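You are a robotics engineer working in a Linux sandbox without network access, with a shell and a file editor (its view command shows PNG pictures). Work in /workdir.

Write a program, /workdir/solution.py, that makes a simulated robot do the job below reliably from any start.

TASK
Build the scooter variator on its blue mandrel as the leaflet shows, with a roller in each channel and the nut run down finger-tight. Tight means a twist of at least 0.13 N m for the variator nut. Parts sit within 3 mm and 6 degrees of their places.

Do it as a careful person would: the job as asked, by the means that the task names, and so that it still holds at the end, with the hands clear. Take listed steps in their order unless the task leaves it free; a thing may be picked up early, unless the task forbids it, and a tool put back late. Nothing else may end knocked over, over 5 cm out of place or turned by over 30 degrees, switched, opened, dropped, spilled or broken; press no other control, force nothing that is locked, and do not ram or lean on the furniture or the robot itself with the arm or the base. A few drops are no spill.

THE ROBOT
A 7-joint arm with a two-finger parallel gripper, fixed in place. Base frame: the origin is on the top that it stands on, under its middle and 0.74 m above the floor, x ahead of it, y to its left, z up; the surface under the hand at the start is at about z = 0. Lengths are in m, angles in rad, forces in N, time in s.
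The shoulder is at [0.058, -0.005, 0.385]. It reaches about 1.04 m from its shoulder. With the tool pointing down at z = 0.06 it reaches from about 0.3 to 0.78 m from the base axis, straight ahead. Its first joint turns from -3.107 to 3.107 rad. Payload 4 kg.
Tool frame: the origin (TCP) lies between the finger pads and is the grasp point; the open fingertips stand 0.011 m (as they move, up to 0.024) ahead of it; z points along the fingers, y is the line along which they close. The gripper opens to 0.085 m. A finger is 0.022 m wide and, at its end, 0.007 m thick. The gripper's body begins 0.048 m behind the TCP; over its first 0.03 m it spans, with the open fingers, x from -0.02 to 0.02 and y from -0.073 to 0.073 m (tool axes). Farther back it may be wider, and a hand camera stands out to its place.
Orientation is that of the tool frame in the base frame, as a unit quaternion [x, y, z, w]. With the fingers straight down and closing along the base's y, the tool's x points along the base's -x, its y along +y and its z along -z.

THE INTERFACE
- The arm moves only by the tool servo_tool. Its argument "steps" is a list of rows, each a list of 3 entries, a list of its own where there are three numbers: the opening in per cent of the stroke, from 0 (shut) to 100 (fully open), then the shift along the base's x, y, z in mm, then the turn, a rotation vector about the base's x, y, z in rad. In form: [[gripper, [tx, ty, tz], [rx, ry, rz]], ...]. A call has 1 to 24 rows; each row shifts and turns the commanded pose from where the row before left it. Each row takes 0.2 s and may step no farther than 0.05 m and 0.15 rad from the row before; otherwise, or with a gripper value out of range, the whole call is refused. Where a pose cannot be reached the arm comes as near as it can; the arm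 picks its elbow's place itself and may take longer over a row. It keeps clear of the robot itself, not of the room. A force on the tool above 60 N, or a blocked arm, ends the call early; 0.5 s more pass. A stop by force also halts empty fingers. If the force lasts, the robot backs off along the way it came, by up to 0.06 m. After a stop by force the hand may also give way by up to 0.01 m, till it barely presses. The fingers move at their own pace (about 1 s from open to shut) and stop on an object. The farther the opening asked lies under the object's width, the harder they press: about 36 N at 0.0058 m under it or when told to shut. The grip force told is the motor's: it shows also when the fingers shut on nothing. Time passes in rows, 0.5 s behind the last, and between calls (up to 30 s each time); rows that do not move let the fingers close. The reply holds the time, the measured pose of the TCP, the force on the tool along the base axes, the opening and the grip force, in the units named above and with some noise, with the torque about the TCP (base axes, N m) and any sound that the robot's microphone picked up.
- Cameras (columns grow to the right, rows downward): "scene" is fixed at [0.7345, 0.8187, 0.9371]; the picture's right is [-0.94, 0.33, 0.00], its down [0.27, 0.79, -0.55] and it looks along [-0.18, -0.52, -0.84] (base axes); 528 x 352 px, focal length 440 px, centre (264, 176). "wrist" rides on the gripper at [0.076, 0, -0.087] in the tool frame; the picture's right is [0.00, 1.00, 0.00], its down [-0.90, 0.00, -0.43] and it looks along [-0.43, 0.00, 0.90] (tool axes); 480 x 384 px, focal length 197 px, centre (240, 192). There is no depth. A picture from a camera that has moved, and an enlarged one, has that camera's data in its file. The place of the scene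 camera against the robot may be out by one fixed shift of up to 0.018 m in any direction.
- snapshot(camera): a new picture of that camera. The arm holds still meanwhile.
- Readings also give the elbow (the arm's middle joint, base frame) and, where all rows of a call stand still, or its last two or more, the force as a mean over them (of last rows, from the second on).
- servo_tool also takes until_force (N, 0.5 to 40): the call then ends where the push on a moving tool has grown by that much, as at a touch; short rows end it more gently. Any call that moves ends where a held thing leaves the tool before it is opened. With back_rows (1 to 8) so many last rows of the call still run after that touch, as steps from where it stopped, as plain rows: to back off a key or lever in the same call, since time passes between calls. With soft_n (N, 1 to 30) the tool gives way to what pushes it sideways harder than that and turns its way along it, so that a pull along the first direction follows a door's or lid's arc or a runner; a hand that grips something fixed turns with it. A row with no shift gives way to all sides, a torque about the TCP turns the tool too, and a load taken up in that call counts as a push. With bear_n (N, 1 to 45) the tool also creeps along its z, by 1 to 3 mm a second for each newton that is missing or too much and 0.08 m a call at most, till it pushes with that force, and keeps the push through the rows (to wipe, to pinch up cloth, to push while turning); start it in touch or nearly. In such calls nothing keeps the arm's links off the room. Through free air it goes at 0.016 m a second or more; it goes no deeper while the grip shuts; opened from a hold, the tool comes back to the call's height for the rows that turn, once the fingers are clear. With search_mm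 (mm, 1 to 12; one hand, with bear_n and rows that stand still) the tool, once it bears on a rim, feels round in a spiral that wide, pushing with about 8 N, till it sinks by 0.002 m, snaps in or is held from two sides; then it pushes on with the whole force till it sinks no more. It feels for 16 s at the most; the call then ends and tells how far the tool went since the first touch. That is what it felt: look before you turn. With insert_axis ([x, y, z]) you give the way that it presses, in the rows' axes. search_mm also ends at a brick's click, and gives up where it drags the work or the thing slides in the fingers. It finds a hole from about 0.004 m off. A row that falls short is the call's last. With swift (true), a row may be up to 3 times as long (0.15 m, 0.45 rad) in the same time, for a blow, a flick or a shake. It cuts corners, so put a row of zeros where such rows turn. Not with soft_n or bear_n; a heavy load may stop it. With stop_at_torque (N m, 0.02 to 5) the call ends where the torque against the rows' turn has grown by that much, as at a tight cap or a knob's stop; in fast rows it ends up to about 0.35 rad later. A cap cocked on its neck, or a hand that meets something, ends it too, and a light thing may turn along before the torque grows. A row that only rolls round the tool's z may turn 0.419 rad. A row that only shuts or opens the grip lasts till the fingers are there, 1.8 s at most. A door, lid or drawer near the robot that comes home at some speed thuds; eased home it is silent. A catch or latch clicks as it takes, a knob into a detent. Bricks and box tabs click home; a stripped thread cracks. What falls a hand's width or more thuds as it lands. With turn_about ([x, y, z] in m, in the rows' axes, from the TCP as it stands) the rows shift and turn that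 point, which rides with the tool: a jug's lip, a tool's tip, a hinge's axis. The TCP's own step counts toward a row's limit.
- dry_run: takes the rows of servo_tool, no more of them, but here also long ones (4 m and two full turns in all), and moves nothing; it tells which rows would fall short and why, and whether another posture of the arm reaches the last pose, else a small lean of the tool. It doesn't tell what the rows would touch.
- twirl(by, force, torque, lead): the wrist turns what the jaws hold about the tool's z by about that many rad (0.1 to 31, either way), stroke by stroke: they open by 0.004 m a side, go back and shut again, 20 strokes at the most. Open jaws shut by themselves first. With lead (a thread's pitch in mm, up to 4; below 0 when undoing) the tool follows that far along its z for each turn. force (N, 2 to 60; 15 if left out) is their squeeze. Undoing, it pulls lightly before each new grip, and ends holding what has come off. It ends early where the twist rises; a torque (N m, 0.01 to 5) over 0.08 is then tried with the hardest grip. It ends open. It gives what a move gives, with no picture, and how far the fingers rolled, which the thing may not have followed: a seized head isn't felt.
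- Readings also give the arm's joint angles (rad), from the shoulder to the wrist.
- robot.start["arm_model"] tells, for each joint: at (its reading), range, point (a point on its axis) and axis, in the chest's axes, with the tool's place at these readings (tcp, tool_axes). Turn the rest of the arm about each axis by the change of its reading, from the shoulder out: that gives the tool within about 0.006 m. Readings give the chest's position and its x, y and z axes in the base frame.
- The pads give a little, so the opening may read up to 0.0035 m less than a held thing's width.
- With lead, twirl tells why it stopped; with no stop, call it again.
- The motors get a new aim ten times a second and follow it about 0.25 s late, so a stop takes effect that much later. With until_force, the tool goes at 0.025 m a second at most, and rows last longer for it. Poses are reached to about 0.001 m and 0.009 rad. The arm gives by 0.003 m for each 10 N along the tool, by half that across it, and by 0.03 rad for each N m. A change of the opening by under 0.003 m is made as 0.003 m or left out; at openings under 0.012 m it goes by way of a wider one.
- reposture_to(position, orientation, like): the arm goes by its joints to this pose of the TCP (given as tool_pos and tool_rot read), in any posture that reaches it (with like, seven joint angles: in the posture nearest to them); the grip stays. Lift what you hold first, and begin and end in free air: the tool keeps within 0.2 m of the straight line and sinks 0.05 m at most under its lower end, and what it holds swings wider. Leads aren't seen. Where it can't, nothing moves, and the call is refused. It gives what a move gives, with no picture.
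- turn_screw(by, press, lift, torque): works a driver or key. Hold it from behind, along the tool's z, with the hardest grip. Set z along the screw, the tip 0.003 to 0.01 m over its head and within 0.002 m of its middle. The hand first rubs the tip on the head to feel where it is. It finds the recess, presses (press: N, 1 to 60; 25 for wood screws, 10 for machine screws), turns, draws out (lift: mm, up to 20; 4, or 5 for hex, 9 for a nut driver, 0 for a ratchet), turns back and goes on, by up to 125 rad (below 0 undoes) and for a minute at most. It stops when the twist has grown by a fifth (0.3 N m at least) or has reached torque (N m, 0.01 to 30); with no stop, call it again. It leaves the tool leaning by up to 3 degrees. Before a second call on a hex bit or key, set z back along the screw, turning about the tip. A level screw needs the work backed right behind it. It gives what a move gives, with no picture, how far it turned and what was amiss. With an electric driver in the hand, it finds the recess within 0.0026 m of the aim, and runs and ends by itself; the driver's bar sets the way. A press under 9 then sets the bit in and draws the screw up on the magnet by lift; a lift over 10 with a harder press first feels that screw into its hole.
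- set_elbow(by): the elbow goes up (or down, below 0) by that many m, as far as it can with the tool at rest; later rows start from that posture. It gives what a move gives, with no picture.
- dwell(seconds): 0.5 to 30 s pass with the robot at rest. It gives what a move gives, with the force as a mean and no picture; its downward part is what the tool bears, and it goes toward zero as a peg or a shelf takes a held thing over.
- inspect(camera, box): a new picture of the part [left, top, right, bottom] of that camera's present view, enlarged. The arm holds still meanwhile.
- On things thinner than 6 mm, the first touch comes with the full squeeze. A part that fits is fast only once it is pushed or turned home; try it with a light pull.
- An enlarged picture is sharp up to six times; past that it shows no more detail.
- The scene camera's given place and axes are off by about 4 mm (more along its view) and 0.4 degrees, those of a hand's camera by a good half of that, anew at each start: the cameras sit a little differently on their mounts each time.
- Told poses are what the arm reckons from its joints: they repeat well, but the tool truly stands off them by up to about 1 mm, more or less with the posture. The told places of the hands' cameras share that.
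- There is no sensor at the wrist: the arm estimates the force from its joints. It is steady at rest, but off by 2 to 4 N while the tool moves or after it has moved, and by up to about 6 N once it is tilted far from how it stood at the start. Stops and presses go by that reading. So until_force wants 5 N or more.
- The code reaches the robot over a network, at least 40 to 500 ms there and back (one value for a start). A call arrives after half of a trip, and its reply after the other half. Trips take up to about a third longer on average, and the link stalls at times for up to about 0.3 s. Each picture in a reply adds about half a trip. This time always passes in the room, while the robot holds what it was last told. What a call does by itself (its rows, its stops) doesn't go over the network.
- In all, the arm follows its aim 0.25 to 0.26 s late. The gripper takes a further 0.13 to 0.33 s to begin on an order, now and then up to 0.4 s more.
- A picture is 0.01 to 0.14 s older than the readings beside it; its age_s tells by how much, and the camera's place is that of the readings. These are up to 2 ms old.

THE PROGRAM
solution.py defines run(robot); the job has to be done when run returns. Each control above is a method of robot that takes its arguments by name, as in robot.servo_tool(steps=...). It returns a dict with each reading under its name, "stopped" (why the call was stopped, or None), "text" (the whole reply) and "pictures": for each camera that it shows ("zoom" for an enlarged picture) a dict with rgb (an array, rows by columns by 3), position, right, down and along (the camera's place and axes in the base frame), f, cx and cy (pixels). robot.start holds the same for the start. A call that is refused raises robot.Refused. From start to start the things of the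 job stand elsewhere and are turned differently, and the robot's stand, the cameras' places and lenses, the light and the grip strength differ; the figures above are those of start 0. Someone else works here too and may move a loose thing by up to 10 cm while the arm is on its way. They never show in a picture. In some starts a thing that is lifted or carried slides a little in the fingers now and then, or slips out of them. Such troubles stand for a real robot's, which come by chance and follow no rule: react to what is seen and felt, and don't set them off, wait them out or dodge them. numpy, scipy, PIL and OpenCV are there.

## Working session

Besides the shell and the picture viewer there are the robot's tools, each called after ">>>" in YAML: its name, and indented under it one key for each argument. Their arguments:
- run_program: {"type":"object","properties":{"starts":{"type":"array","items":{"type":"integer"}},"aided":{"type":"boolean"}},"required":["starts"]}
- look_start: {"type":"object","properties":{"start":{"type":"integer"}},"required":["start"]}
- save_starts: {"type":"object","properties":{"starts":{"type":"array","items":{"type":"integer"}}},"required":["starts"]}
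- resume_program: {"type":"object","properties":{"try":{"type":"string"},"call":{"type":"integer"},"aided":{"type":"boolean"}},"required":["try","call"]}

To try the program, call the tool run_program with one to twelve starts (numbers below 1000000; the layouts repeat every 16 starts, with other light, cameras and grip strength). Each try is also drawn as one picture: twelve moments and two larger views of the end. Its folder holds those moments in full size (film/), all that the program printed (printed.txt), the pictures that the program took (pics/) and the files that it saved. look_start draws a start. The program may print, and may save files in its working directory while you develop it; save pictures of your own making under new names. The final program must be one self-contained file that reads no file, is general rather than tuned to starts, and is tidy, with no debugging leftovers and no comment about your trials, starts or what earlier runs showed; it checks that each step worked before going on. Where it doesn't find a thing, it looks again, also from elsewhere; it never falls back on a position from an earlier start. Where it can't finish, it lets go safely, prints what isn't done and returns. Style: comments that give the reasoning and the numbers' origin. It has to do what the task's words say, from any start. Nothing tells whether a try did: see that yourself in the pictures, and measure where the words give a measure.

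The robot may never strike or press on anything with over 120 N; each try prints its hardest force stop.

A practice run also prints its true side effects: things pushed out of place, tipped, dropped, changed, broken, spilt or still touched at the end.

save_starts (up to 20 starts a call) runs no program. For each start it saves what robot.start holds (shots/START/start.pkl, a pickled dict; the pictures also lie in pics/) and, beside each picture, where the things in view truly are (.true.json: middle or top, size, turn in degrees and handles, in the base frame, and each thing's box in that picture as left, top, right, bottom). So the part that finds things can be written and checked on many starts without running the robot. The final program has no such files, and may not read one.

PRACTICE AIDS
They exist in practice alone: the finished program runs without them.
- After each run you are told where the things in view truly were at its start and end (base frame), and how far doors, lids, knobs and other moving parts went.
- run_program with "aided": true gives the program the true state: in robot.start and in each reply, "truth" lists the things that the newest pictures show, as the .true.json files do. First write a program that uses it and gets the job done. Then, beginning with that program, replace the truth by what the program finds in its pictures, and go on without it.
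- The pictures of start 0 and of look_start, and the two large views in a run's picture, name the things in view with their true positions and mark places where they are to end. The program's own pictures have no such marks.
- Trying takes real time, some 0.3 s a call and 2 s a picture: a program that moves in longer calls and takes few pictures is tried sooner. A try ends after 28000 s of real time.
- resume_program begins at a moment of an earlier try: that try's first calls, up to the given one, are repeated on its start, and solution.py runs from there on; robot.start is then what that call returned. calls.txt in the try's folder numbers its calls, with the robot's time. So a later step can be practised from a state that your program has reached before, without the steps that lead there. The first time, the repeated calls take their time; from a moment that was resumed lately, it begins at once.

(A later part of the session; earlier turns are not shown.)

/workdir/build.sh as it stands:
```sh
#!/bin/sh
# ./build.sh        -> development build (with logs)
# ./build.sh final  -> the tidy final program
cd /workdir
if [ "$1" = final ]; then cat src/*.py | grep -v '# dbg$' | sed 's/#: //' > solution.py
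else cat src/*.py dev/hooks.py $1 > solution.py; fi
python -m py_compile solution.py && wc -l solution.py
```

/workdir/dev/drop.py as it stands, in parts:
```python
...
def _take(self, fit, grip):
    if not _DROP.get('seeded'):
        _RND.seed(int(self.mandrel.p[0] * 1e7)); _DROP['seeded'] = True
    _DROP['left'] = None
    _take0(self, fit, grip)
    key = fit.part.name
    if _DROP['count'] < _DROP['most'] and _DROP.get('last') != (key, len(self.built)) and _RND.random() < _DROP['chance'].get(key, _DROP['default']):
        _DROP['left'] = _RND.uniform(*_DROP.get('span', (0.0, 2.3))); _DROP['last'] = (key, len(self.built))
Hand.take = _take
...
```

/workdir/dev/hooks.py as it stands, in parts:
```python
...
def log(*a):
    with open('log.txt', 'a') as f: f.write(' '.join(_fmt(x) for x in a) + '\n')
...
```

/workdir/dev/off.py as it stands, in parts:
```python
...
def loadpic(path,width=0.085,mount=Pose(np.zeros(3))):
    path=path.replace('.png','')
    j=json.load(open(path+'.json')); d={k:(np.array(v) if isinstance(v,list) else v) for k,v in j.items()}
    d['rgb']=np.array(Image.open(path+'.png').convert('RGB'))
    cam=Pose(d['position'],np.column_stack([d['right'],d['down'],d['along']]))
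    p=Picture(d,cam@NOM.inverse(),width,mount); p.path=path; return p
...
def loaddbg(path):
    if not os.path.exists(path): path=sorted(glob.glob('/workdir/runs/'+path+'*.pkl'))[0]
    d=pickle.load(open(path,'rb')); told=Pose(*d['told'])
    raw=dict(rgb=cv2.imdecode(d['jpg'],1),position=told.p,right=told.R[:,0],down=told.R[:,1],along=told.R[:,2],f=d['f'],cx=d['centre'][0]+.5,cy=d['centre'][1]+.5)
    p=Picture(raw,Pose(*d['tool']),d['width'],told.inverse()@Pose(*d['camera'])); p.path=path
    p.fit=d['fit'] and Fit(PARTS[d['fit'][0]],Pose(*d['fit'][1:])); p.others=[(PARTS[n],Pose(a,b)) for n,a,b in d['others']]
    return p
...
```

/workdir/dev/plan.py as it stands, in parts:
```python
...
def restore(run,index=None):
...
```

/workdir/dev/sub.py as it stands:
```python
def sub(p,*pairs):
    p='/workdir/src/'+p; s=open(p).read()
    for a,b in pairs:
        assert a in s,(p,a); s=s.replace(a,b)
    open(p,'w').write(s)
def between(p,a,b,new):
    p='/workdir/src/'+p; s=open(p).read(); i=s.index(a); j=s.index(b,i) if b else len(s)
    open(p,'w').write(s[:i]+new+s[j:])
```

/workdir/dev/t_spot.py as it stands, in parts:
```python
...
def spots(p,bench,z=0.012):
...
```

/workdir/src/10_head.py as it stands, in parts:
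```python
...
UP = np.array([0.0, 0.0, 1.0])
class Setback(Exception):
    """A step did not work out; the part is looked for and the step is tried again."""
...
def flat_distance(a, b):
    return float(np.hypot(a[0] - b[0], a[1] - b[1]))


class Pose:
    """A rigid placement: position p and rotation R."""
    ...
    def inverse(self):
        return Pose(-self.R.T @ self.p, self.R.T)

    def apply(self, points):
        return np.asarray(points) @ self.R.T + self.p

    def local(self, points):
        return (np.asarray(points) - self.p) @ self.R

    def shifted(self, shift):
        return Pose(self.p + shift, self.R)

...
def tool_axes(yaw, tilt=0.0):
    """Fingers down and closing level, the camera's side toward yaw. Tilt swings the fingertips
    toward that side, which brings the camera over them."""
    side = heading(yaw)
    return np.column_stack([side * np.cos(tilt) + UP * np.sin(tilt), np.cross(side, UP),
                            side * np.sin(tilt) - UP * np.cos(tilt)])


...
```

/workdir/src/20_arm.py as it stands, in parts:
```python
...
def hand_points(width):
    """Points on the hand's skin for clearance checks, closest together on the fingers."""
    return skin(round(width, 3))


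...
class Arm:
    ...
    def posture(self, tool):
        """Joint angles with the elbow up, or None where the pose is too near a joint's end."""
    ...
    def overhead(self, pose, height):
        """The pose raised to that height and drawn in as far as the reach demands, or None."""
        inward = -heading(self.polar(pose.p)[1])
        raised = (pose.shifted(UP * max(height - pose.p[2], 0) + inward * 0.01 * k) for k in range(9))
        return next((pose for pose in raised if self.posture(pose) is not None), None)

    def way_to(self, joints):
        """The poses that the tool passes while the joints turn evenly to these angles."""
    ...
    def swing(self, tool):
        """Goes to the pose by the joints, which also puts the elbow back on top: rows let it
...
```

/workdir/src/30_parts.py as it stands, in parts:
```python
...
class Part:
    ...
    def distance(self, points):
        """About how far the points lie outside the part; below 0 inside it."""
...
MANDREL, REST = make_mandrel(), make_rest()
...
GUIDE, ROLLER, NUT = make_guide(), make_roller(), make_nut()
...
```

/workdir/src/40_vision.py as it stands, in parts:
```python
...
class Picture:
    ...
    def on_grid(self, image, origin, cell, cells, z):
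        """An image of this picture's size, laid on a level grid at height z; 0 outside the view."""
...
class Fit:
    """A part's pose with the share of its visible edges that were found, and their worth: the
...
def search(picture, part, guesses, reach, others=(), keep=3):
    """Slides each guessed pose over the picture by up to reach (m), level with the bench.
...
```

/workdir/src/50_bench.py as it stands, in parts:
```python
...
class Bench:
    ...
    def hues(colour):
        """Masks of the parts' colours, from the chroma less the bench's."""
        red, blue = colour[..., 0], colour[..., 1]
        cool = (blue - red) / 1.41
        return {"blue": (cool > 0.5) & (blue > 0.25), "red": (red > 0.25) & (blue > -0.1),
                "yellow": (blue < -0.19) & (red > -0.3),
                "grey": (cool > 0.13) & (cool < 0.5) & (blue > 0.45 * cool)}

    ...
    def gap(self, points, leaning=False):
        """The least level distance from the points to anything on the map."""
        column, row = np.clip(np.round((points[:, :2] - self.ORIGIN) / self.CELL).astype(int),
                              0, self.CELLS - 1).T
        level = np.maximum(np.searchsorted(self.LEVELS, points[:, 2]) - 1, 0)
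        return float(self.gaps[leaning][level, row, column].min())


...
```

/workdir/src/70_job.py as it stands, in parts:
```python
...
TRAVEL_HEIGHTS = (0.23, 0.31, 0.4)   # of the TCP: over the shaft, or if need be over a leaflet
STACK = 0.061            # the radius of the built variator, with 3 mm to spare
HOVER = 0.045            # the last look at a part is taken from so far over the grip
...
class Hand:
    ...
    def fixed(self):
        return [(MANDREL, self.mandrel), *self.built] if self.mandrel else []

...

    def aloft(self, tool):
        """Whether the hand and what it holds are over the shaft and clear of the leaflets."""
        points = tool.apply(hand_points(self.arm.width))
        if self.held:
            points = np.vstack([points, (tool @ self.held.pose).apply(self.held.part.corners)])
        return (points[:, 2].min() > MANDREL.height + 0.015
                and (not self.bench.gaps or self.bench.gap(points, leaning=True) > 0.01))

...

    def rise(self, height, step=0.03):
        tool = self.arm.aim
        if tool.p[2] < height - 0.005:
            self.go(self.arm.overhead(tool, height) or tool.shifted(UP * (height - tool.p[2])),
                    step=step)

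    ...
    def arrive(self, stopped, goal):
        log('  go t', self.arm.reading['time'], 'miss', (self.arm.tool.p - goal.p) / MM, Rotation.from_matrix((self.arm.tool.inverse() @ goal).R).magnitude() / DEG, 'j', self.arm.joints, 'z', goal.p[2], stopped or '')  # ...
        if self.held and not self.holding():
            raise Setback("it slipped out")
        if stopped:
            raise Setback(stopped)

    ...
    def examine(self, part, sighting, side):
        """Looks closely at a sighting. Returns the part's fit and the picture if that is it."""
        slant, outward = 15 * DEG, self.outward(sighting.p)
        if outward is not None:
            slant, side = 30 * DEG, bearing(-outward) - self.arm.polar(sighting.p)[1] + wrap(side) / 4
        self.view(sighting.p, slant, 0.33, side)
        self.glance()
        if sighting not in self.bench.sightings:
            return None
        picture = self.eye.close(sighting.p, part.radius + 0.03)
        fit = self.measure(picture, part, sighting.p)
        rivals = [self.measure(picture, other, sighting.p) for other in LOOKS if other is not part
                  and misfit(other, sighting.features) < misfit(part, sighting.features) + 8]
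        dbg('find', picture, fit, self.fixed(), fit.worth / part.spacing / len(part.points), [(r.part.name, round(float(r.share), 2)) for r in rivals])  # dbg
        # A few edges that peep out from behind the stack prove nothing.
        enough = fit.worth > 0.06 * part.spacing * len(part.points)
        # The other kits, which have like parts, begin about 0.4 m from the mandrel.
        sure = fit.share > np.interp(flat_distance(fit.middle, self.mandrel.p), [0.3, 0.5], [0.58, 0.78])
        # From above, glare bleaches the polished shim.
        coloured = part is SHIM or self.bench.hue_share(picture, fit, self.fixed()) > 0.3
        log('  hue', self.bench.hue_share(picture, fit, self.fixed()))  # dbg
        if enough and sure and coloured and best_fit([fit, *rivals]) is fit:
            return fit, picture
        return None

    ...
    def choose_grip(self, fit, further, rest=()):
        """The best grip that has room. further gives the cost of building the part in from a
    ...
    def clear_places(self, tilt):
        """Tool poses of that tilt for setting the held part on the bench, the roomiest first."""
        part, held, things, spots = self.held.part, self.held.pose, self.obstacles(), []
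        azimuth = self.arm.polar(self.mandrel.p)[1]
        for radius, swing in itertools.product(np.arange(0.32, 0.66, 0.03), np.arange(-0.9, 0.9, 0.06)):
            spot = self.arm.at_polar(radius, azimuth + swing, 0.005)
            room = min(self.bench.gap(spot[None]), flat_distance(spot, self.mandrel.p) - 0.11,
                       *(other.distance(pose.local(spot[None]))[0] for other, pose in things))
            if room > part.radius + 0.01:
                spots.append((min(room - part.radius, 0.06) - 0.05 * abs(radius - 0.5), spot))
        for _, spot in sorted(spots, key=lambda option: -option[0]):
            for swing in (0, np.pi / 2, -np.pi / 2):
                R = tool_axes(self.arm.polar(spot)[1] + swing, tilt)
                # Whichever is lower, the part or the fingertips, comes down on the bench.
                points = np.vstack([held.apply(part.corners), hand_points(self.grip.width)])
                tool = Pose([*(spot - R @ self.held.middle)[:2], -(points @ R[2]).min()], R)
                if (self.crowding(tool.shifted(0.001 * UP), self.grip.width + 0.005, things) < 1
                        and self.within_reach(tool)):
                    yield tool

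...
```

View /workdir/runs/020_start17/film.png

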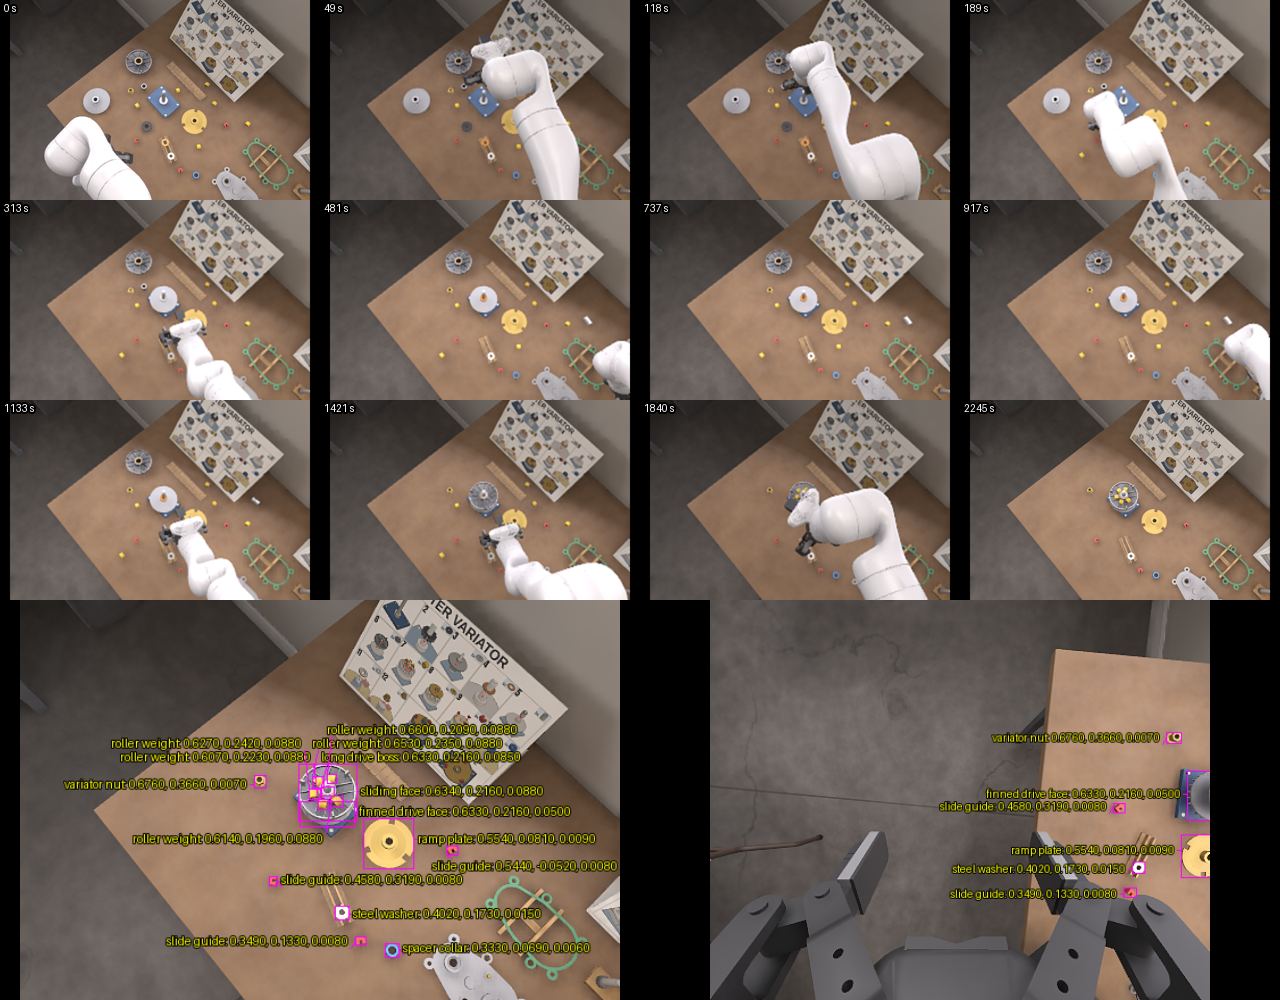

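```bash
cd /workdir && sed -n 619,640p runs/020_start17/log.txt | cut -c1-150; echo; sed -n 166,200p runs/020_start17/log.txt | grep -v "  go t" | cut -c1-150;  sed -n 200,493p runs/020_start17/log.txt | grep -v "  go t" | cut -c1-150 | head -50; ls runs/020_start17/film
```

```text
== roller 0 t 1579
  go t 1585 miss [-0.08 -0.10 -0.40] 0.132 j [0.34 0.91 -0.00 1.0 0.07 1.2 -0.82] z 0.23 
  go t 1589 miss [0.51 0.12 0.0] 0.098 j [0.04 0.53 -0.00 1.9 0.0 0.28 0.00] z 0.23 
  go t 1590 miss [-0.09 0.32 -0.16] 0.0816 j [0.04 0.55 -0.00 1.9 0.0 0.26 0.00] z 0.221 
  d083_find_roller 0.808 at [719.8 27.8 10.2] 0.436 [('nut', 0.31)]
  hue 0.995
  grip cost 4.78 yaw/tilt 149 -20 open 0.032 turn 0 r 0.654
  go t 1602 miss [0.31 0.12 0.30] 0.0816 j [0.04 0.53 -0.00 1.9 0.0 0.28 0.00] z 0.23 
  go t 1609 miss [0.13 -0.13 -0.40] 0.28 j [0.13 0.79 -0.04 1.3 0.34 0.78 2.3] z 0.23 
  go t 1612 miss [-0.07 -0.33 -0.75] 0.301 j [0.17 1.0 0.05 1.4 0.37 0.46 2.2] z 0.0728 
  d084_hover_roller 0.802 at [718.9 28.2 11.1] [-0.92 0.49 0.96]
  go t 1614 miss [1.0 0.17 -0.31] 0.229 j [0.18 1.1 0.06 1.4 0.38 0.43 2.2] z 0.0557 
  lower  miss [0.44 0.07 -0.11] [-0.3, 1.5, -0.2]
  go t 1616 miss [0.44 0.07 -0.11] 0.247 j [0.18 1.1 0.07 1.4 0.39 0.39 2.1] z 0.028 
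  closed 20 for 20 20.2
  go t 1619 miss [0.84 -0.13 0.19] 0.277 j [0.17 1.0 0.04 1.4 0.39 0.47 2.2] z 0.073 
  aside [0.58 -0.23 0.03] -20
  go t 1621 miss [0.14 -0.73 0.10] 0.391 j [0.12 0.79 -0.04 1.3 0.34 0.78 2.3] z 0.23 
  go t 1626 miss [71.9 82.5 -13.8] 72.4 j [-0.08 1.0 0.07 0.82 0.23 1.5 0.92] z 0.23 the held thing left the tool; the commanded pose is now the measu
SETBACK it slipped out at [650.6 -148.7 216.2]
== roller 1 t 1630
  go t 1631 miss [0.90 2.3 -0.80] 0.444 j [-0.08 1.0 0.07 0.81 0.23 1.5 0.93] z 0.23 

== drive boss 0 t 366
  d027_find_drive 0.817 at [688.9 303.4 17.5] 0.457 [('washer', 0.5)]
  hue 0.667
  grip cost 0.00215 yaw/tilt 14.3 0 open 0.036 turn None r 0.698
  d028_hover_drive 0.909 at [688.9 303.5 18.2] [0.01 0.08 0.68]
  lower  miss [-0.23 0.03 -0.19] [1.0, 0.6, 0.8]
  closed 24 for 24 19.7
SETBACK it slipped out at [688.7 303.5 181.4]
== drive boss 1 t 400
  d029_find_drive 0.813 at [611.0 355.7 12.4] 0.44 [('washer', 0.27)]
  hue 0.941
  grip cost 5.35 yaw/tilt 67.4 0 open 0.0534 turn 0 r 0.656
  d030_hover_drive 0.876 at [611.4 356.1 13.1] [0.46 0.39 0.68]
  lower  miss [0.09 -0.38 -0.66] [1.0, 1.6, 0.3]
  closed 40.7 for 41.4 19.6
  closed 40.7 for 41.4 19.6
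  aside [0.57 -0.23 0.02] 0
  lower stopped in row 10: the force on the tool changed by as much  miss [0.44 0.01 3.0] [1.4, 0.8, 1.2]
  d031_find_drive 0.639 at [571.5 -227.8 12.2] 0.259 [('washer', 0.27)]
  hue 0.959
  d032_find_drive 0.511 at [305.5 -343.8 12.0] 0.135 [('washer', 0.31)]
  hue 0.455
  d033_find_drive 0.486 at [168.5 -459.9 11.9] 0.108 [('washer', 0.46)]
  hue 0.529
  d034_find_drive 0.541 at [291.8 -329.9 12.0] 0.161 [('washer', 0.37)]
  hue 0.519
  d035_find_drive 0.497 at [135.5 -521.1 12.0] 0.118 [('washer', 0.29)]
  hue 0.654
  d036_find_drive 0.454 at [168.3 -460.1 11.9] 0.0762 [('washer', 0.45)]
  hue 0.534
  d037_find_drive 0.313 at [407.5 171.9 12.0] -0.0746 [('washer', 0.99)]
  hue 0.427
  d038_find_drive 0.369 at [131.2 -531.1 12.0] -0.00776 [('washer', 0.22)]
  hue 0.653
  d039_find_drive 0.479 at [126.6 -520.5 12.0] 0.102 [('washer', 0.22)]
  hue 0.641
  REFUSED [1.4 -0.10 -0.07 1.9 -0.00 1.4 -0.63] [1.5 0.16 0.0 1.7 0.13 1.2 -0.69]
  d040_find_drive 0.477 at [299.3 -330.1 11.9] 0.0898 [('washer', 0.34)]
  hue 0.255
  d041_find_drive 0.471 at [168.3 -460.3 11.9] 0.0932 [('washer', 0.45)]
  hue 0.536
  d042_find_drive 0.477 at [137.7 -518.0 12.0] 0.0989 [('washer', 0.27)]
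  hue 0.645
  d043_find_drive 0.641 at [571.4 -228.1 12.1] 0.261 [('washer', 0.27)]
  hue 0.96
  d044_find_drive 0.374 at [390.5 165.2 11.9] -0.000586 [('washer', 0.99)]
  hue 0.319
  d045_find_drive 0.429 at [292.4 -329.5 11.9] 0.0519 [('washer', 0.35)]
  hue 0.494
  REFUSED [1.4 -0.10 -0.06 1.9 -0.01 1.4 0.65] [1.5 0.16 0.0 1.7 -0.13 1.2 0.69]
  d046_find_drive 0.36 at [164.1 -488.5 12.0] -0.0157 [('washer', 0.37)]
  hue 0.614
  d047_find_drive 0.434 at [285.7 -343.1 12.0] 0.057 [('washer', 0.29)]
  hue 0.514
  d048_find_drive 0.46 at [305.7 -343.6 12.0] 0.0856 [('washer', 0.33)]
  hue 0.454
  d049_find_drive 0.464 at [129.0 -517.4 12.0] 0.0866 [('washer', 0.38)]
  hue 0.629
  d050_find_drive 0.372 at [177.8 -456.4 17.4] -0.00397 [('washer', 0.44)]
  hue 0.606
  d051_find_drive 0.497 at [135.2 -522.7 12.0] 0.117 [('washer', 0.19)]
  hue 0.657
  d052_find_drive 0.755 at [571.6 -227.8 12.1] 0.384 [('washer', 0.31)]
  hue 0.941
  grip cost 3.03 yaw/tilt 61.3 45 open 0.036 turn -1.57 r 0.555
00_0s.png
01_49s.png
02_118s.png
03_189s.png
04_313s.png
05_481s.png
06_737s.png
07_917s.png
08_1133s.png
09_1421s.png
10_1840s.png
11_2245s.png
```

```bash
cd /workdir && python - <<'EOF'
from PIL import Image
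a=Image.open('runs/020_start17/film/09_1421s.png'); b=Image.open('runs/020_start17/film/11_2245s.png'); m=Image.open('runs/020_start17/map.png')
print(a.size,m.size)
W=Image.new('RGB',(a.width*2+10,max(a.height*2,m.height)))
W.paste(b.resize((a.width*2,a.height*2),Image.LANCZOS),(0,0)); 
W2=Image.new('RGB',(W.width+m.width,W.height)); W2.paste(W,(0,0)); W2.paste(m,(W.width,0)); W2.save('pics/a.png')
EOF
ls runs/020_start17/pics | wc -l; ls runs/020_start17/pics | tail -3
```

```text
(640, 400) (630, 700)
758
981_zoom.png
995_zoom.json
995_zoom.png
```

View /workdir/pics/a.png

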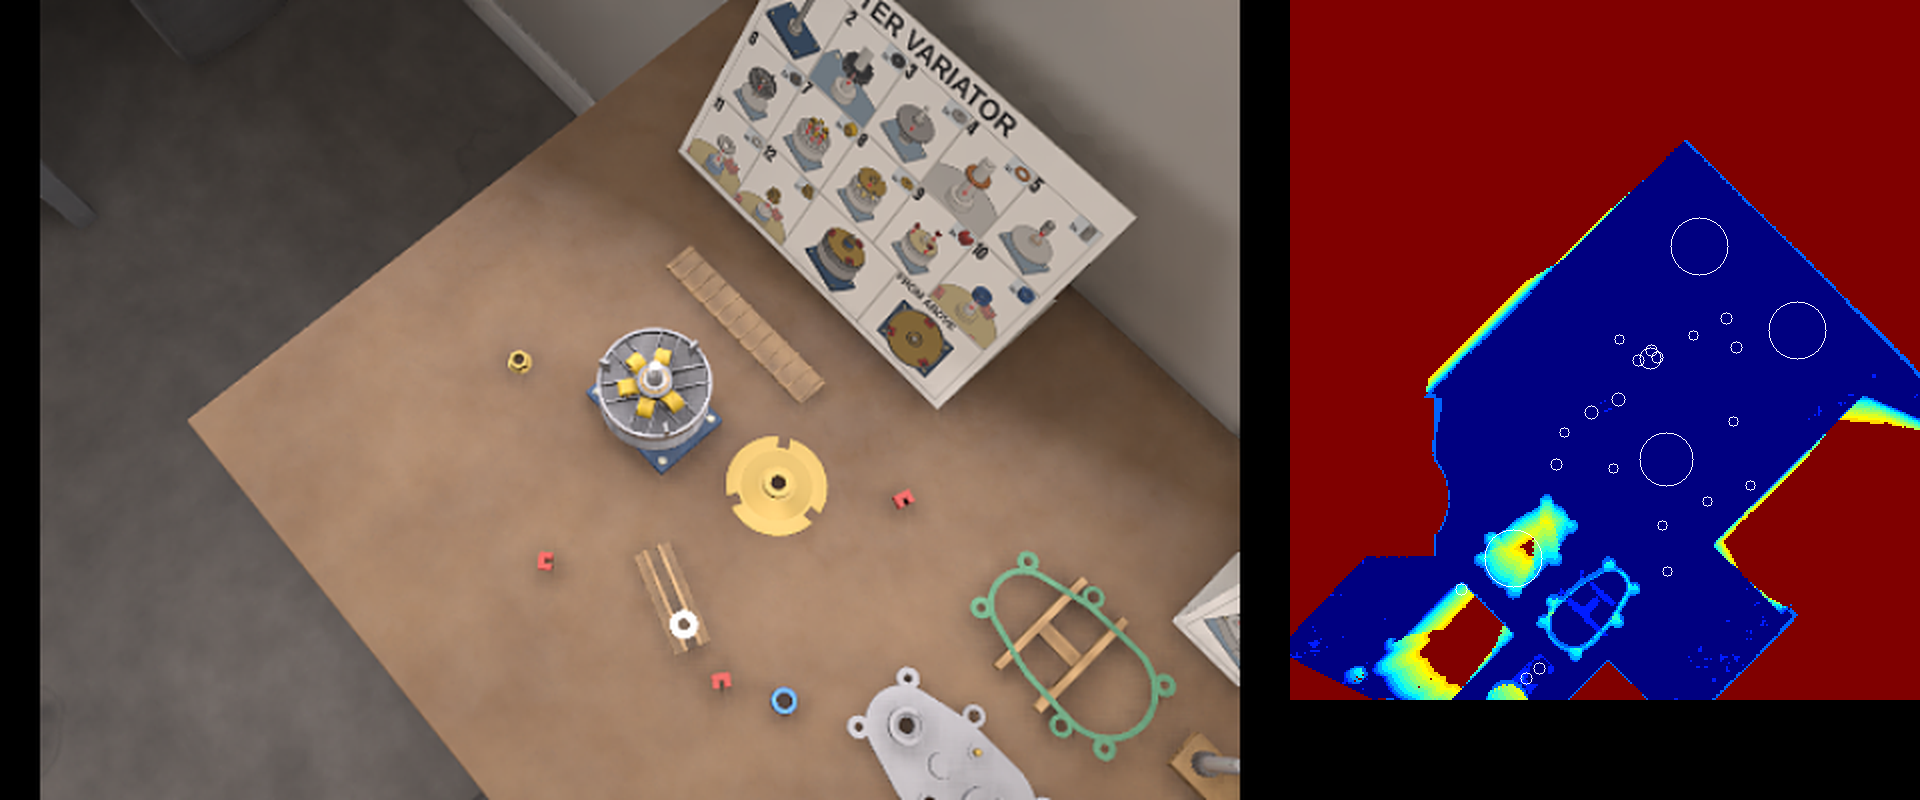

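```bash
cd /workdir/dev && cat > t_y.py <<'EOF'
from plan import *
J=restore('020_start17'); B=J.bench
fs=sorted(glob.glob('/workdir/runs/020_start17/pics/*_zoom.png'),key=lambda f:int(os.path.basename(f).split('_')[0]))
fs=[f for f in fs if int(os.path.basename(f).split('_')[0])>1000]
acc=np.zeros((2,400,400)); org=np.array([0.2,-0.7]); rgb=np.zeros((400,400,3)); best=np.zeros((400,400))
for f in fs:
    p=loadpic(f)
    if p.camera.p[2]<0.45: continue
    y=B.hues(p.chroma-B.chroma)['yellow']
    g=p.on_grid(np.dstack([y,np.ones_like(y)]),org,0.002,400,0.01); acc+=np.moveaxis(g,2,0)
    im=p.on_grid(p.rgb,org,0.002,400,0.01); r,c=np.indices((400,400)); w=g[...,1]/(0.1+np.hypot(org[0]+c*.002-p.camera.p[0],org[1]+r*.002-p.camera.p[1]))
    rgb[w>best]=im[w>best]; best=np.maximum(best,w)
a=np.hstack([rgb,np.dstack([np.clip(acc[0]*80,0,255)]*2+[np.clip(acc[1]*8,0,255)])])[::-1]
Image.fromarray(cv2.resize(a.astype(np.uint8),None,fx=2,fy=2)).save('/workdir/pics/a.png')
EOF
python t_y.py
```

```text
(no output)
```

View /workdir/pics/a.png

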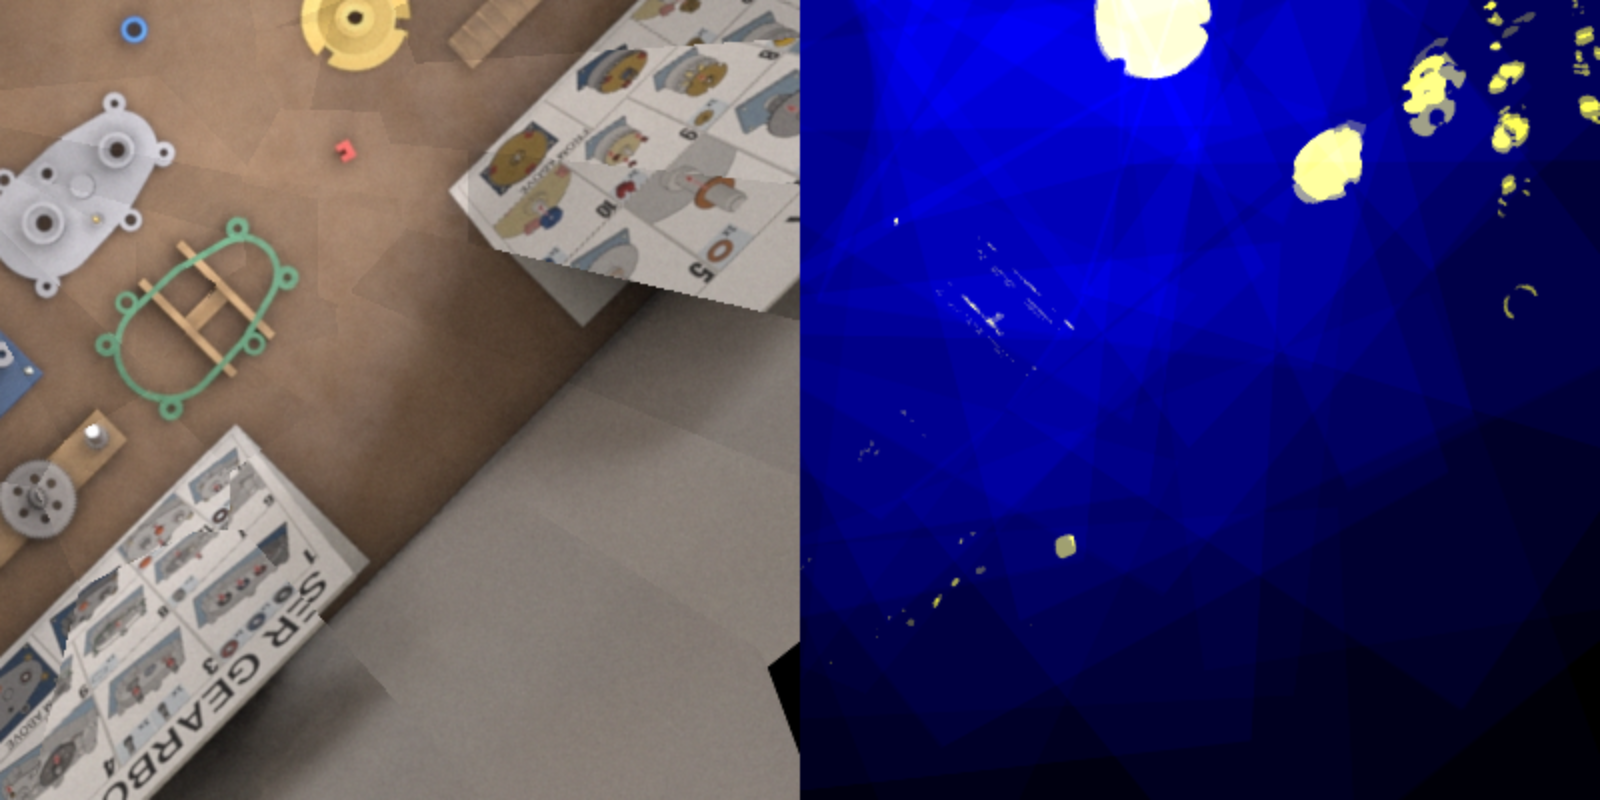

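```bash
cd /workdir && for s in 4 10 12 13; do echo "--- $s"; grep -v "  go t\|  hue" runs/020_start$s/log.txt | grep -B4 -A3 "SETBACK" | cut -c1-140 | grep -v "^--" | head -34; done; grep -h ROOM runs/020_*/log.txt | tr '\n' ';'
```

```text
--- 4
  grip cost 1 yaw/tilt 7.8 30 open 0.0482 turn None r 0.875
  d033_hover_sliding 0.99 at [401.4 809.6 20.9] [-0.07 -0.43 -0.03]
  lower  miss [0.72 0.43 -0.21] [0.7, 0.4, -0.1]
  closed 34.7 for 36.2 30.6
SETBACK the arm fell short of its aim at [394.9 795.0 218.9]
  aside [0.07 0.65 0.05] 30
  aside [0.07 0.65 0.05] 30
  lower stopped in row 10: the force on the tool changed by as much  miss [-0.73 0.31 6.8] [0.5, 1.4, -1.9]
  d044_find_roller 0.681 at [471.9 587.5 7.7] 0.264 [('nut', 0.4)]
  grip cost 2.83 yaw/tilt 161 -40 open 0.026 turn 1.57 r 0.702
  d045_hover_roller 0.897 at [471.1 587.0 8.0] [-0.82 -0.55 0.23]
  lower stopped in row 6: the force on the tool changed by as much a miss [0.49 0.23 5.5] [0.4, 0.4, 2.1]
SETBACK the fingers met something at [458.6 577.8 32.9]
== roller 1 t 650
  d046_find_roller 0.68 at [471.8 587.6 7.8] 0.263 [('nut', 0.4)]
  grip cost 2.5 yaw/tilt 13.5 45 open 0.026 turn -1.57 r 0.701
  d047_hover_roller 0.791 at [471.5 586.7 8.4] [-0.31 -0.95 0.64]
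  lower  miss [1.1 0.38 2.3] [-0.4, -0.1, 5.7]
SETBACK the fingers met something at [466.3 571.3 29.5]
== roller 2 t 684
  d048_find_roller 0.668 at [471.9 587.5 7.8] 0.252 [('nut', 0.36)]
  grip cost 5.15 yaw/tilt 119 -5 open 0.032 turn 0 r 0.716
  lower stopped in row 10: the force on the tool changed by as much  miss [-0.10 0.05 2.8] [1.7, 0.1, 0.9]
  d050_find_roller 0.735 at [-17.7 463.6 8.0] 0.352 [('nut', 0.46)]
  grip cost 0.00552 yaw/tilt 24.4 45 open 0.032 turn -1.57 r 0.454
  d051_hover_roller 0.0107 at [-9.6 463.1 14.0] [8.1 -0.43 6.0]
SETBACK it isn't where it was at [-8.1 449.4 72.1]
== roller 3 t 759
  d052_find_roller 0.823 at [67.0 500.1 10.3] 0.417 [('nut', 0.39)]
  grip cost 0.00455 yaw/tilt -0.27 0 open 0.027 turn None r 0.5
  lower  miss [0.43 -0.15 -0.60] [0.8, 1.5, 1.2]
  closed 20.1 for 20 31.2
  aside [0.05 0.50 0.03] -45
  REFUSED [1.0 0.30 -0.09 2.2 1.8 -0.67 -0.92] [1.2 0.75 0.0 1.4 -0.70 1.5 -0.89]
--- 10
  off [0.44 -0.26 -0.61] -3.35
STATE 3 call 189
== drive boss 0 t 271
  d027_find_drive 0.94 at [711.3 416.5 17.7] 0.585 [('washer', 0.56)]
SETBACK there is no room for the fingers at [622.7 359.2 235.0]
== drive boss 1 t 283
  d028_find_drive 0.571 at [326.2 133.6 12.1] 0.192 [('washer', 0.98)]
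  d029_find_drive 0.967 at [711.0 416.3 17.7] 0.597 [('washer', 0.5)]
--- 12
  grip cost 0.126 yaw/tilt -7.94 -10 open 0.027 turn None r 0.294
  d053_hover_roller 0.807 at [251.7 223.3 11.5] [5.6 0.53 1.3]
  lower  miss [-0.01 0.36 0.04] [1.1, 0.6, -1.0]
  closed 0 for 15 22.9
SETBACK the fingers didn't close on it at [254.0 226.0 31.3]
== roller 1 t 603
  d054_find_roller 0.816 at [176.0 601.4 10.3] 0.464 [('nut', 0.39)]
  grip cost 0.0878 yaw/tilt 83.2 0 open 0.027 turn None r 0.613
--- 13
  d047_find_roller 0.776 at [467.8 632.5 10.1] 0.422 []
  grip cost 6.25 yaw/tilt -20 30 open 0.0348 turn 0 r 0.743
  d048_hover_roller 0.842 at [467.3 632.1 11.0] [-0.47 -0.43 0.85]
  lower  miss [0.63 0.35 3.8] [2.7, -0.8, 4.4]
SETBACK the fingers met something at [459.5 625.9 31.6]
== roller 1 t 594
  d049_find_roller 0.775 at [467.7 632.6 10.1] 0.426 []
  grip cost 6.82 yaw/tilt -65.3 30 open 0.0342 turn 0 r 0.748
ROOM spacer collar 96.9 None;ROOM roller 97.3 None;ROOM roller 96.7 None;ROOM roller 80.7 None;ROOM nut 96.9 None;ROOM roller 104 None;ROOM roller 60.9 None;ROOM roller 99.5 0;ROOM roller 79.4 0;ROOM roller 68.9 0;ROOM drive boss 97.6 None;ROOM roller 80.1 0;ROOM roller 90.9 None;ROOM roller 83.6 0;ROOM slide guide 63.4 0;ROOM roller 85 None;ROOM roller 96.2 None;ROOM roller 95.5 0;ROOM roller 88.8 None;ROOM slide guide 56.9 0;ROOM roller 75.7 None;ROOM roller 96.7 0;ROOM roller 106 None;ROOM roller 97.6 0;ROOM roller 91.3 None;ROOM roller 88.7 0;ROOM roller 73.1 None;ROOM spacer collar 103 None;
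```

```bash
cd /workdir && grep -h -B1 "held thing left" runs/019_*/log.txt runs/020_*/log.txt | grep "go t" | cut -c1-125 | head -40; grep -n "reposture" runs/020_start17/calls.txt | awk -F'[ :]+' '$2>900 && $2<935' | cut -c1-330 | tail -4
```

```text
  go t 1700 miss [-0.20 0.35 -0.60] 0.351 j [0.74 0.88 -0.00 1.1 0.00 1.5 0.00] z 0.23 
  go t 1702 miss [0.50 0.25 9.4] 0.351 j [0.74 1.1 -0.01 1.2 0.01 1.2 -0.00] z 0.0751 stopped in row 6: the held thing left t
  go t 390 miss [0.10 1.0 5.5] 0.395 j [1.1 1.2 0.03 0.40 0.02 1.1 -0.13] z 0.23 
  go t 391 miss [124.6 211.2 0.20] 16.7 j [1.1 1.2 0.03 0.40 0.02 1.1 -0.13] z 0.23 the held thing left the tool; the command
  go t 431 miss [0.23 0.22 2.3] 0.278 j [1.2 1.4 0.04 0.51 0.02 0.83 -0.13] z 0.0928 stopped in row 4: the held thing left th
  go t 1145 miss [0.49 -0.22 0.50] 0.176 j [-0.50 0.66 -0.29 1.5 0.21 0.96 2.8] z 0.23 
  go t 1148 miss [-21.7 -284.9 -0.90] 45.5 j [-0.13 0.77 -0.16 1.3 0.12 1.1 2.1] z 0.23 the held thing left the tool; the com
  go t 1402 miss [-0.11 -0.32 0.12] 0.295 j [-0.05 0.89 0.02 1.7 -0.03 0.58 0.02] z 0.0772 
  go t 1404 miss [-0.21 -0.22 -8.3] 0.356 j [-0.04 0.64 0.02 1.6 -0.02 0.91 0.01] z 0.23 stopped in row 6: the held thing lef
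  go t 276 miss [-0.11 0.29 0.20] 0.211 j [1.2 1.2 -0.04 0.40 0.02 1.4 0.09] z 0.23 
  go t 277 miss [37.8 91.1 2.3] 4.44 j [1.2 1.1 -0.04 0.58 0.02 1.3 0.07] z 0.23 the held thing left the tool; the commanded 
  go t 832 miss [-0.23 -0.35 0.38] 0.132 j [1.7 0.85 -0.02 1.8 0.04 0.51 -0.03] z 0.0768 
  go t 834 miss [-0.33 -0.05 0.20] 0.175 j [1.7 0.57 -0.03 1.7 0.02 0.88 -0.02] z 0.23 stopped in row 6: the held thing left 
  go t 394 miss [-0.53 0.03 0.51] 0.164 j [0.44 1.3 -0.02 0.65 0.02 1.2 0.24] z 0.0813 
  go t 396 miss [-0.23 0.03 -48.6] 0.164 j [0.44 1.2 -0.02 0.58 0.02 1.4 0.25] z 0.23 stopped in row 4: the held thing left t
  go t 1014 miss [0.38 -0.15 0.30] 0.12 j [-0.87 0.76 -0.04 1.7 -1.0 0.93 2.2] z 0.23 stopped in row 6: the held thing left t
  go t 1621 miss [0.14 -0.73 0.10] 0.391 j [0.12 0.79 -0.04 1.3 0.34 0.78 2.3] z 0.23 
  go t 1626 miss [71.9 82.5 -13.8] 72.4 j [-0.08 1.0 0.07 0.82 0.23 1.5 0.92] z 0.23 the held thing left the tool; the comman
  go t 371 miss [0.07 -0.11 0.07] 0.273 j [1.3 1.4 0.03 0.41 0.04 1.2 -0.44] z 0.0912 stopped in row 4: the held thing left t
  go t 587 miss [0.21 -0.74 -0.10] 0.38 j [1.1 0.96 -0.02 0.98 0.43 1.4 1.1] z 0.23 
  go t 589 miss [382.8 16.0 -4.0] 30.2 j [1.2 0.99 -0.02 0.94 0.39 1.5 0.94] z 0.23 the held thing left the tool; the command
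  go t 238 miss [-0.79 -0.07 -0.80] 0.25 j [0.30 1.2 -0.02 0.45 0.02 1.5 0.69] z 0.23 
  go t 240 miss [207.2 -36.1 3.7] 3.04 j [0.59 0.91 -0.03 0.99 0.02 1.2 0.34] z 0.23 the held thing left the tool; the comman
  go t 1026 miss [56.4 170.3 87.1] 81.7 j [0.86 0.75 -1.2 1.5 -2.0 -0.84 1.6] z 0.31 stopped in row 11: the held thing left t
  go t 1072 miss [-14.9 27.5 -1.9] 10.8 j [1.3 0.73 0.15 1.4 -0.84 1.4 -0.67] z 0.31 stopped in row 18: the held thing left t
  go t 1392 miss [-0.39 -0.18 0.30] 0.115 j [-0.09 0.54 0.03 1.8 -0.02 0.85 -0.32] z 0.23 
  go t 1394 miss [-66.6 -193.6 2.0] 35.6 j [0.03 0.64 -0.00 1.6 -0.01 0.95 -0.19] z 0.23 the held thing left the tool; the co
912:912 1609.3 s reposture_to
921:921 1626.2 s reposture_to
926:926 1636.1 s reposture_to
931:931 1640.8 s reposture_to
```

```bash
cd /workdir && python - <<'EOF'
import glob,re,numpy as np
for f in sorted(glob.glob('runs/01[89]_start*/log.txt')+glob.glob('runs/020_start*/log.txt')):
    L=open(f).read().split('\n')
    for i,l in enumerate(L):
        m=re.match(r'SETBACK it slipped out at \[(\S+) (\S+) (\S+)\]',l)
        if not m: continue
        p=np.array([float(x) for x in m.groups()]); part=[x for x in L[:i] if x.startswith('==')][-1][3:-8].split()[0:2]
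        kind='swing' if 'stopped in row' not in L[i-1] else 'rows'
        out=[]
        for x in L[i+1:]:
            if x.startswith('==') and not x.split()[1]==part[0]: break
            q=re.search(r'_find_\S+ (\S+) at \[(\S+) (\S+) (\S+)\]',x)
            if q and float(q[1])>0.6: out.append('%d(z%d)'%(np.hypot(float(q[2])-p[0],float(q[3])-p[1]),float(q[4])))
        print(f.split('/')[1],' '.join(part),'z',int(p[2]),kind,out[:5])
EOF
```

```text
018_start15 roller z 232 swing ['232(z10)', '327(z10)', '156(z7)', '330(z10)', '92(z8)']
018_start2 drive boss z 87 rows ['2(z17)']
018_start2 sliding face z 91 rows ['10(z21)', '9(z21)', '248(z21)', '248(z21)', '249(z21)']
018_start2 sliding face z 94 rows ['4(z21)', '254(z21)', '254(z21)', '255(z21)']
018_start2 sliding face z 234 swing ['1(z21)', '2(z21)', '2(z21)']
019_start15 nut z 84 rows ['61(z6)']
019_start2 sliding face z 230 swing ['4(z21)', '5(z21)']
019_start2 sliding face z 95 rows ['3(z21)']
019_start3 slide guide z 229 swing ['295(z7)', '42(z8)', '62(z7)', '78(z9)', '286(z7)']
019_start3 slide guide z 221 rows ['15(z9)', '294(z7)', '14(z7)', '380(z7)', '381(z7)']
019_start4 drive boss z 232 swing ['81(z12)', '81(z12)']
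020_start14 roller z 230 rows ['1(z10)']
020_start17 drive boss z 181 rows ['93(z12)', '544(z12)', '544(z12)', '544(z12)', '485(z12)']
020_start17 drive boss z 230 rows ['108(z12)', '656(z17)']
020_start17 roller z 216 swing ['97(z10)', '580(z10)']
020_start23 sliding face z 91 rows ['0(z20)']
020_start23 roller z 226 swing ['141(z10)', '296(z10)', '201(z10)', '47(z8)', '381(z8)']
020_start4 roller z 397 rows ['57(z7)', '12(z10)']
020_start4 roller z 308 rows ['159(z10)']
020_start9 nut z 232 swing ['11(z6)']
```

```bash
cd /workdir/dev && cat > ed.py <<'EOF'
from sub import *
between('70_job.py','    def aloft(self','    def rise(self','''    def bulk(self):
        """Points on the hand and on what it holds, in the tool frame."""
        load = [self.held.pose.apply(self.held.part.corners)] if self.held else []
        return np.vstack([hand_points(self.arm.width), *load])

    def passes(self, tool):
        """Whether the hand and what it holds are over the loose parts and clear of all else."""
        points = tool.apply(self.bulk())
        low = points[points[:, 2] < MANDREL.height + 0.015]
        return (points[:, 2].min() > CARRY - 0.012
                and (not self.bench.gaps or self.bench.gap(points, leaning=True) > 0.01)
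                and all((part.distance(pose.local(low)) > 0.015).all() for part, pose in self.fixed()))

    def can_swing(self, tool):
        joints = self.arm.posture(tool)
        return joints is not None and all(map(self.passes, self.arm.way_to(joints)))

    def carry(self, goal):
        """Takes the held part as far toward the goal as it can low and slowly, so that it won't
        fall hard or roll far if it slips. Returns whether it has come over the goal."""
        height = CARRY - min((self.bulk() @ pose.R[2]).min() for pose in (self.arm.aim, goal))
        if self.arm.aim.p[2] > height + 0.05:
            return False
        self.rise(height)
        stops, way = [self.arm.aim], (goal.p - self.arm.aim.p) * [1, 1, 0]
        count, last = int(np.linalg.norm(way) / CARRY_STEP) + 1, self.arm.posture(self.arm.aim)
        for _ in range(count):
            tool = stops[-1].shifted(way / count)
            joints = self.arm.posture(tool)
            # Joints that would have to jump are near the wrist's singular pose.
            if last is None or joints is None or np.abs(joints - last).max() > 0.15 or not self.passes(tool):
                del stops[max(len(stops) - 3, 1):]       # leaves room to turn the hand
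                break
            stops, last = [*stops, tool], joints
        if len(stops) > 1:
            self.go(stops[-1], step=CARRY_STEP)
        turned = Pose(stops[-1].p, goal.R)
        if not self.can_swing(turned):
            return False
        self.arrive(self.arm.swing(turned), turned)
        return len(stops) > count

    def travel(self, goal):
        """Straight up, across by the joints and straight down to the goal."""
        if self.held and self.carry(goal):
            return self.go(goal)
        above = None
        for height in TRAVEL_HEIGHTS:
            above = self.arm.overhead(goal, height) or above
            if not above:
                raise Setback("the place is out of reach")
            self.rise(height)
            if self.can_swing(above):
                break
        self.arrive(self.arm.swing(above), above)
        if np.linalg.norm(above.p - goal.p) > 0.001:
            self.go(goal)

''')
sub('70_job.py',
("STACK = 0.061 ","CARRY = 0.062            # under a carried part; the tallest loose one is 42 mm high\nCARRY_STEP = 0.012       # per row, or 0.06 m/s\nSTACK = 0.061 "),
("""                spots.append((min(room - part.radius, 0.06) - 0.05 * abs(radius - 0.5), spot))""",
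"""                far = sum(flat_distance(spot, to) for to in (self.mandrel.p, self.arm.aim.p))
                spots.append((min(room - part.radius, 0.05) - 0.05 * (far + abs(radius - 0.5)), spot))"""),
('"""Tool poses of that tilt for setting the held part on the bench, the roomiest first."""','"""Tool poses of that tilt for setting the held part on the bench, roomy and near ones first."""'),
("""        sure = fit.share > np.interp(flat_distance(fit.middle, self.mandrel.p), [0.3, 0.5], [0.58, 0.78])
""","""        far = flat_distance(fit.middle, self.mandrel.p)
        if self.left_at is not None:
            far = min(far, 0.3 + flat_distance(fit.middle, self.left_at))
        sure = fit.share > np.interp(far, [0.3, 0.5], [0.58, 0.75])
"""))
EOF
python ed.py && sed -i "s/(0.0, 2.3)/(0.0, 5.5)/" drop.py && cd .. && ./build.sh dev/drop.py && cd dev && cat > t_c.py <<'EOF'
from plan import *
J=restore('020_start17'); p=loaddbg('020_start17/d083'); g=J.choose_grip(p.fit,lambda g:np.inf)
J.grip=g; J.held=Fit(ROLLER,g.tool.inverse()@p.fit.pose); J.arm.aim=g.tool.shifted(g.way_out); J.arm.reading=dict(J.arm.reading,width=0.02)
J.arm.reading['joint angles']=J.arm.posture(J.arm.aim)
def go(goal,step=0): print('go',goal.p); J.arm.aim=goal; J.arm.reading['joint angles']=J.arm.posture(goal)
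J.go=go; J.arrive=lambda a,b:None; J.arm.swing=go
t=time.time(); tool=next(J.clear_places(0.0)); print(tool.p,time.time()-t); print(J.carry(tool.shifted(0.045*UP)),time.time()-t)
print(J.carry(Pose(J.mandrel.p+0.15*UP,tool_axes(2.0))),time.time()-t)
EOF
python t_c.py
```

```text
2135 solution.py
  grip cost 4.784684307218262 yaw/tilt 148.52075781888794 -20.0 open 0.031999999999738224 turn 0.0 r 0.6538343525345998
[0.6788 0.0386 0.0308] 0.17782330513000488
go [0.7131 0.0314 0.0928]
go [0.6788 0.0386 0.0928]
go [0.6788 0.0386 0.0928]
True 0.21574878692626953
go [0.6643 0.094  0.0928]
go [0.6643 0.094  0.0928]
False 0.25894641876220703
```

```bash
cd /workdir/dev && cat > ed.py <<'EOF'
from sub import *
sub('70_job.py',
("""            room = min(self.bench.gap(spot[None]), flat_distance(spot, self.mandrel.p) - 0.11,
""","""            # Tall things stand off farther, since the hand is wider than its fingers.
            room = min(self.bench.gap(spot[None]), self.bench.gap(spot[None] + 0.07 * UP) - 0.07,
                       flat_distance(spot, self.mandrel.p) - 0.11,
"""))
EOF
python ed.py && python t_c.py && cd .. && ./build.sh dev/drop.py
```

```text
  grip cost 4.784684307218262 yaw/tilt 148.52075781888794 -20.0 open 0.031999999999738224 turn 0.0 r 0.6538343525345998
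[0.4712 0.0001 0.0308] 0.1738123893737793
go [0.7131 0.0314 0.0928]
go [0.5748 0.0135 0.0928]
go [0.5748 0.0135 0.0928]
False 0.2624046802520752
go [0.594  0.0809 0.0928]
go [0.594  0.0809 0.0928]
False 0.3528311252593994
2137 solution.py
```

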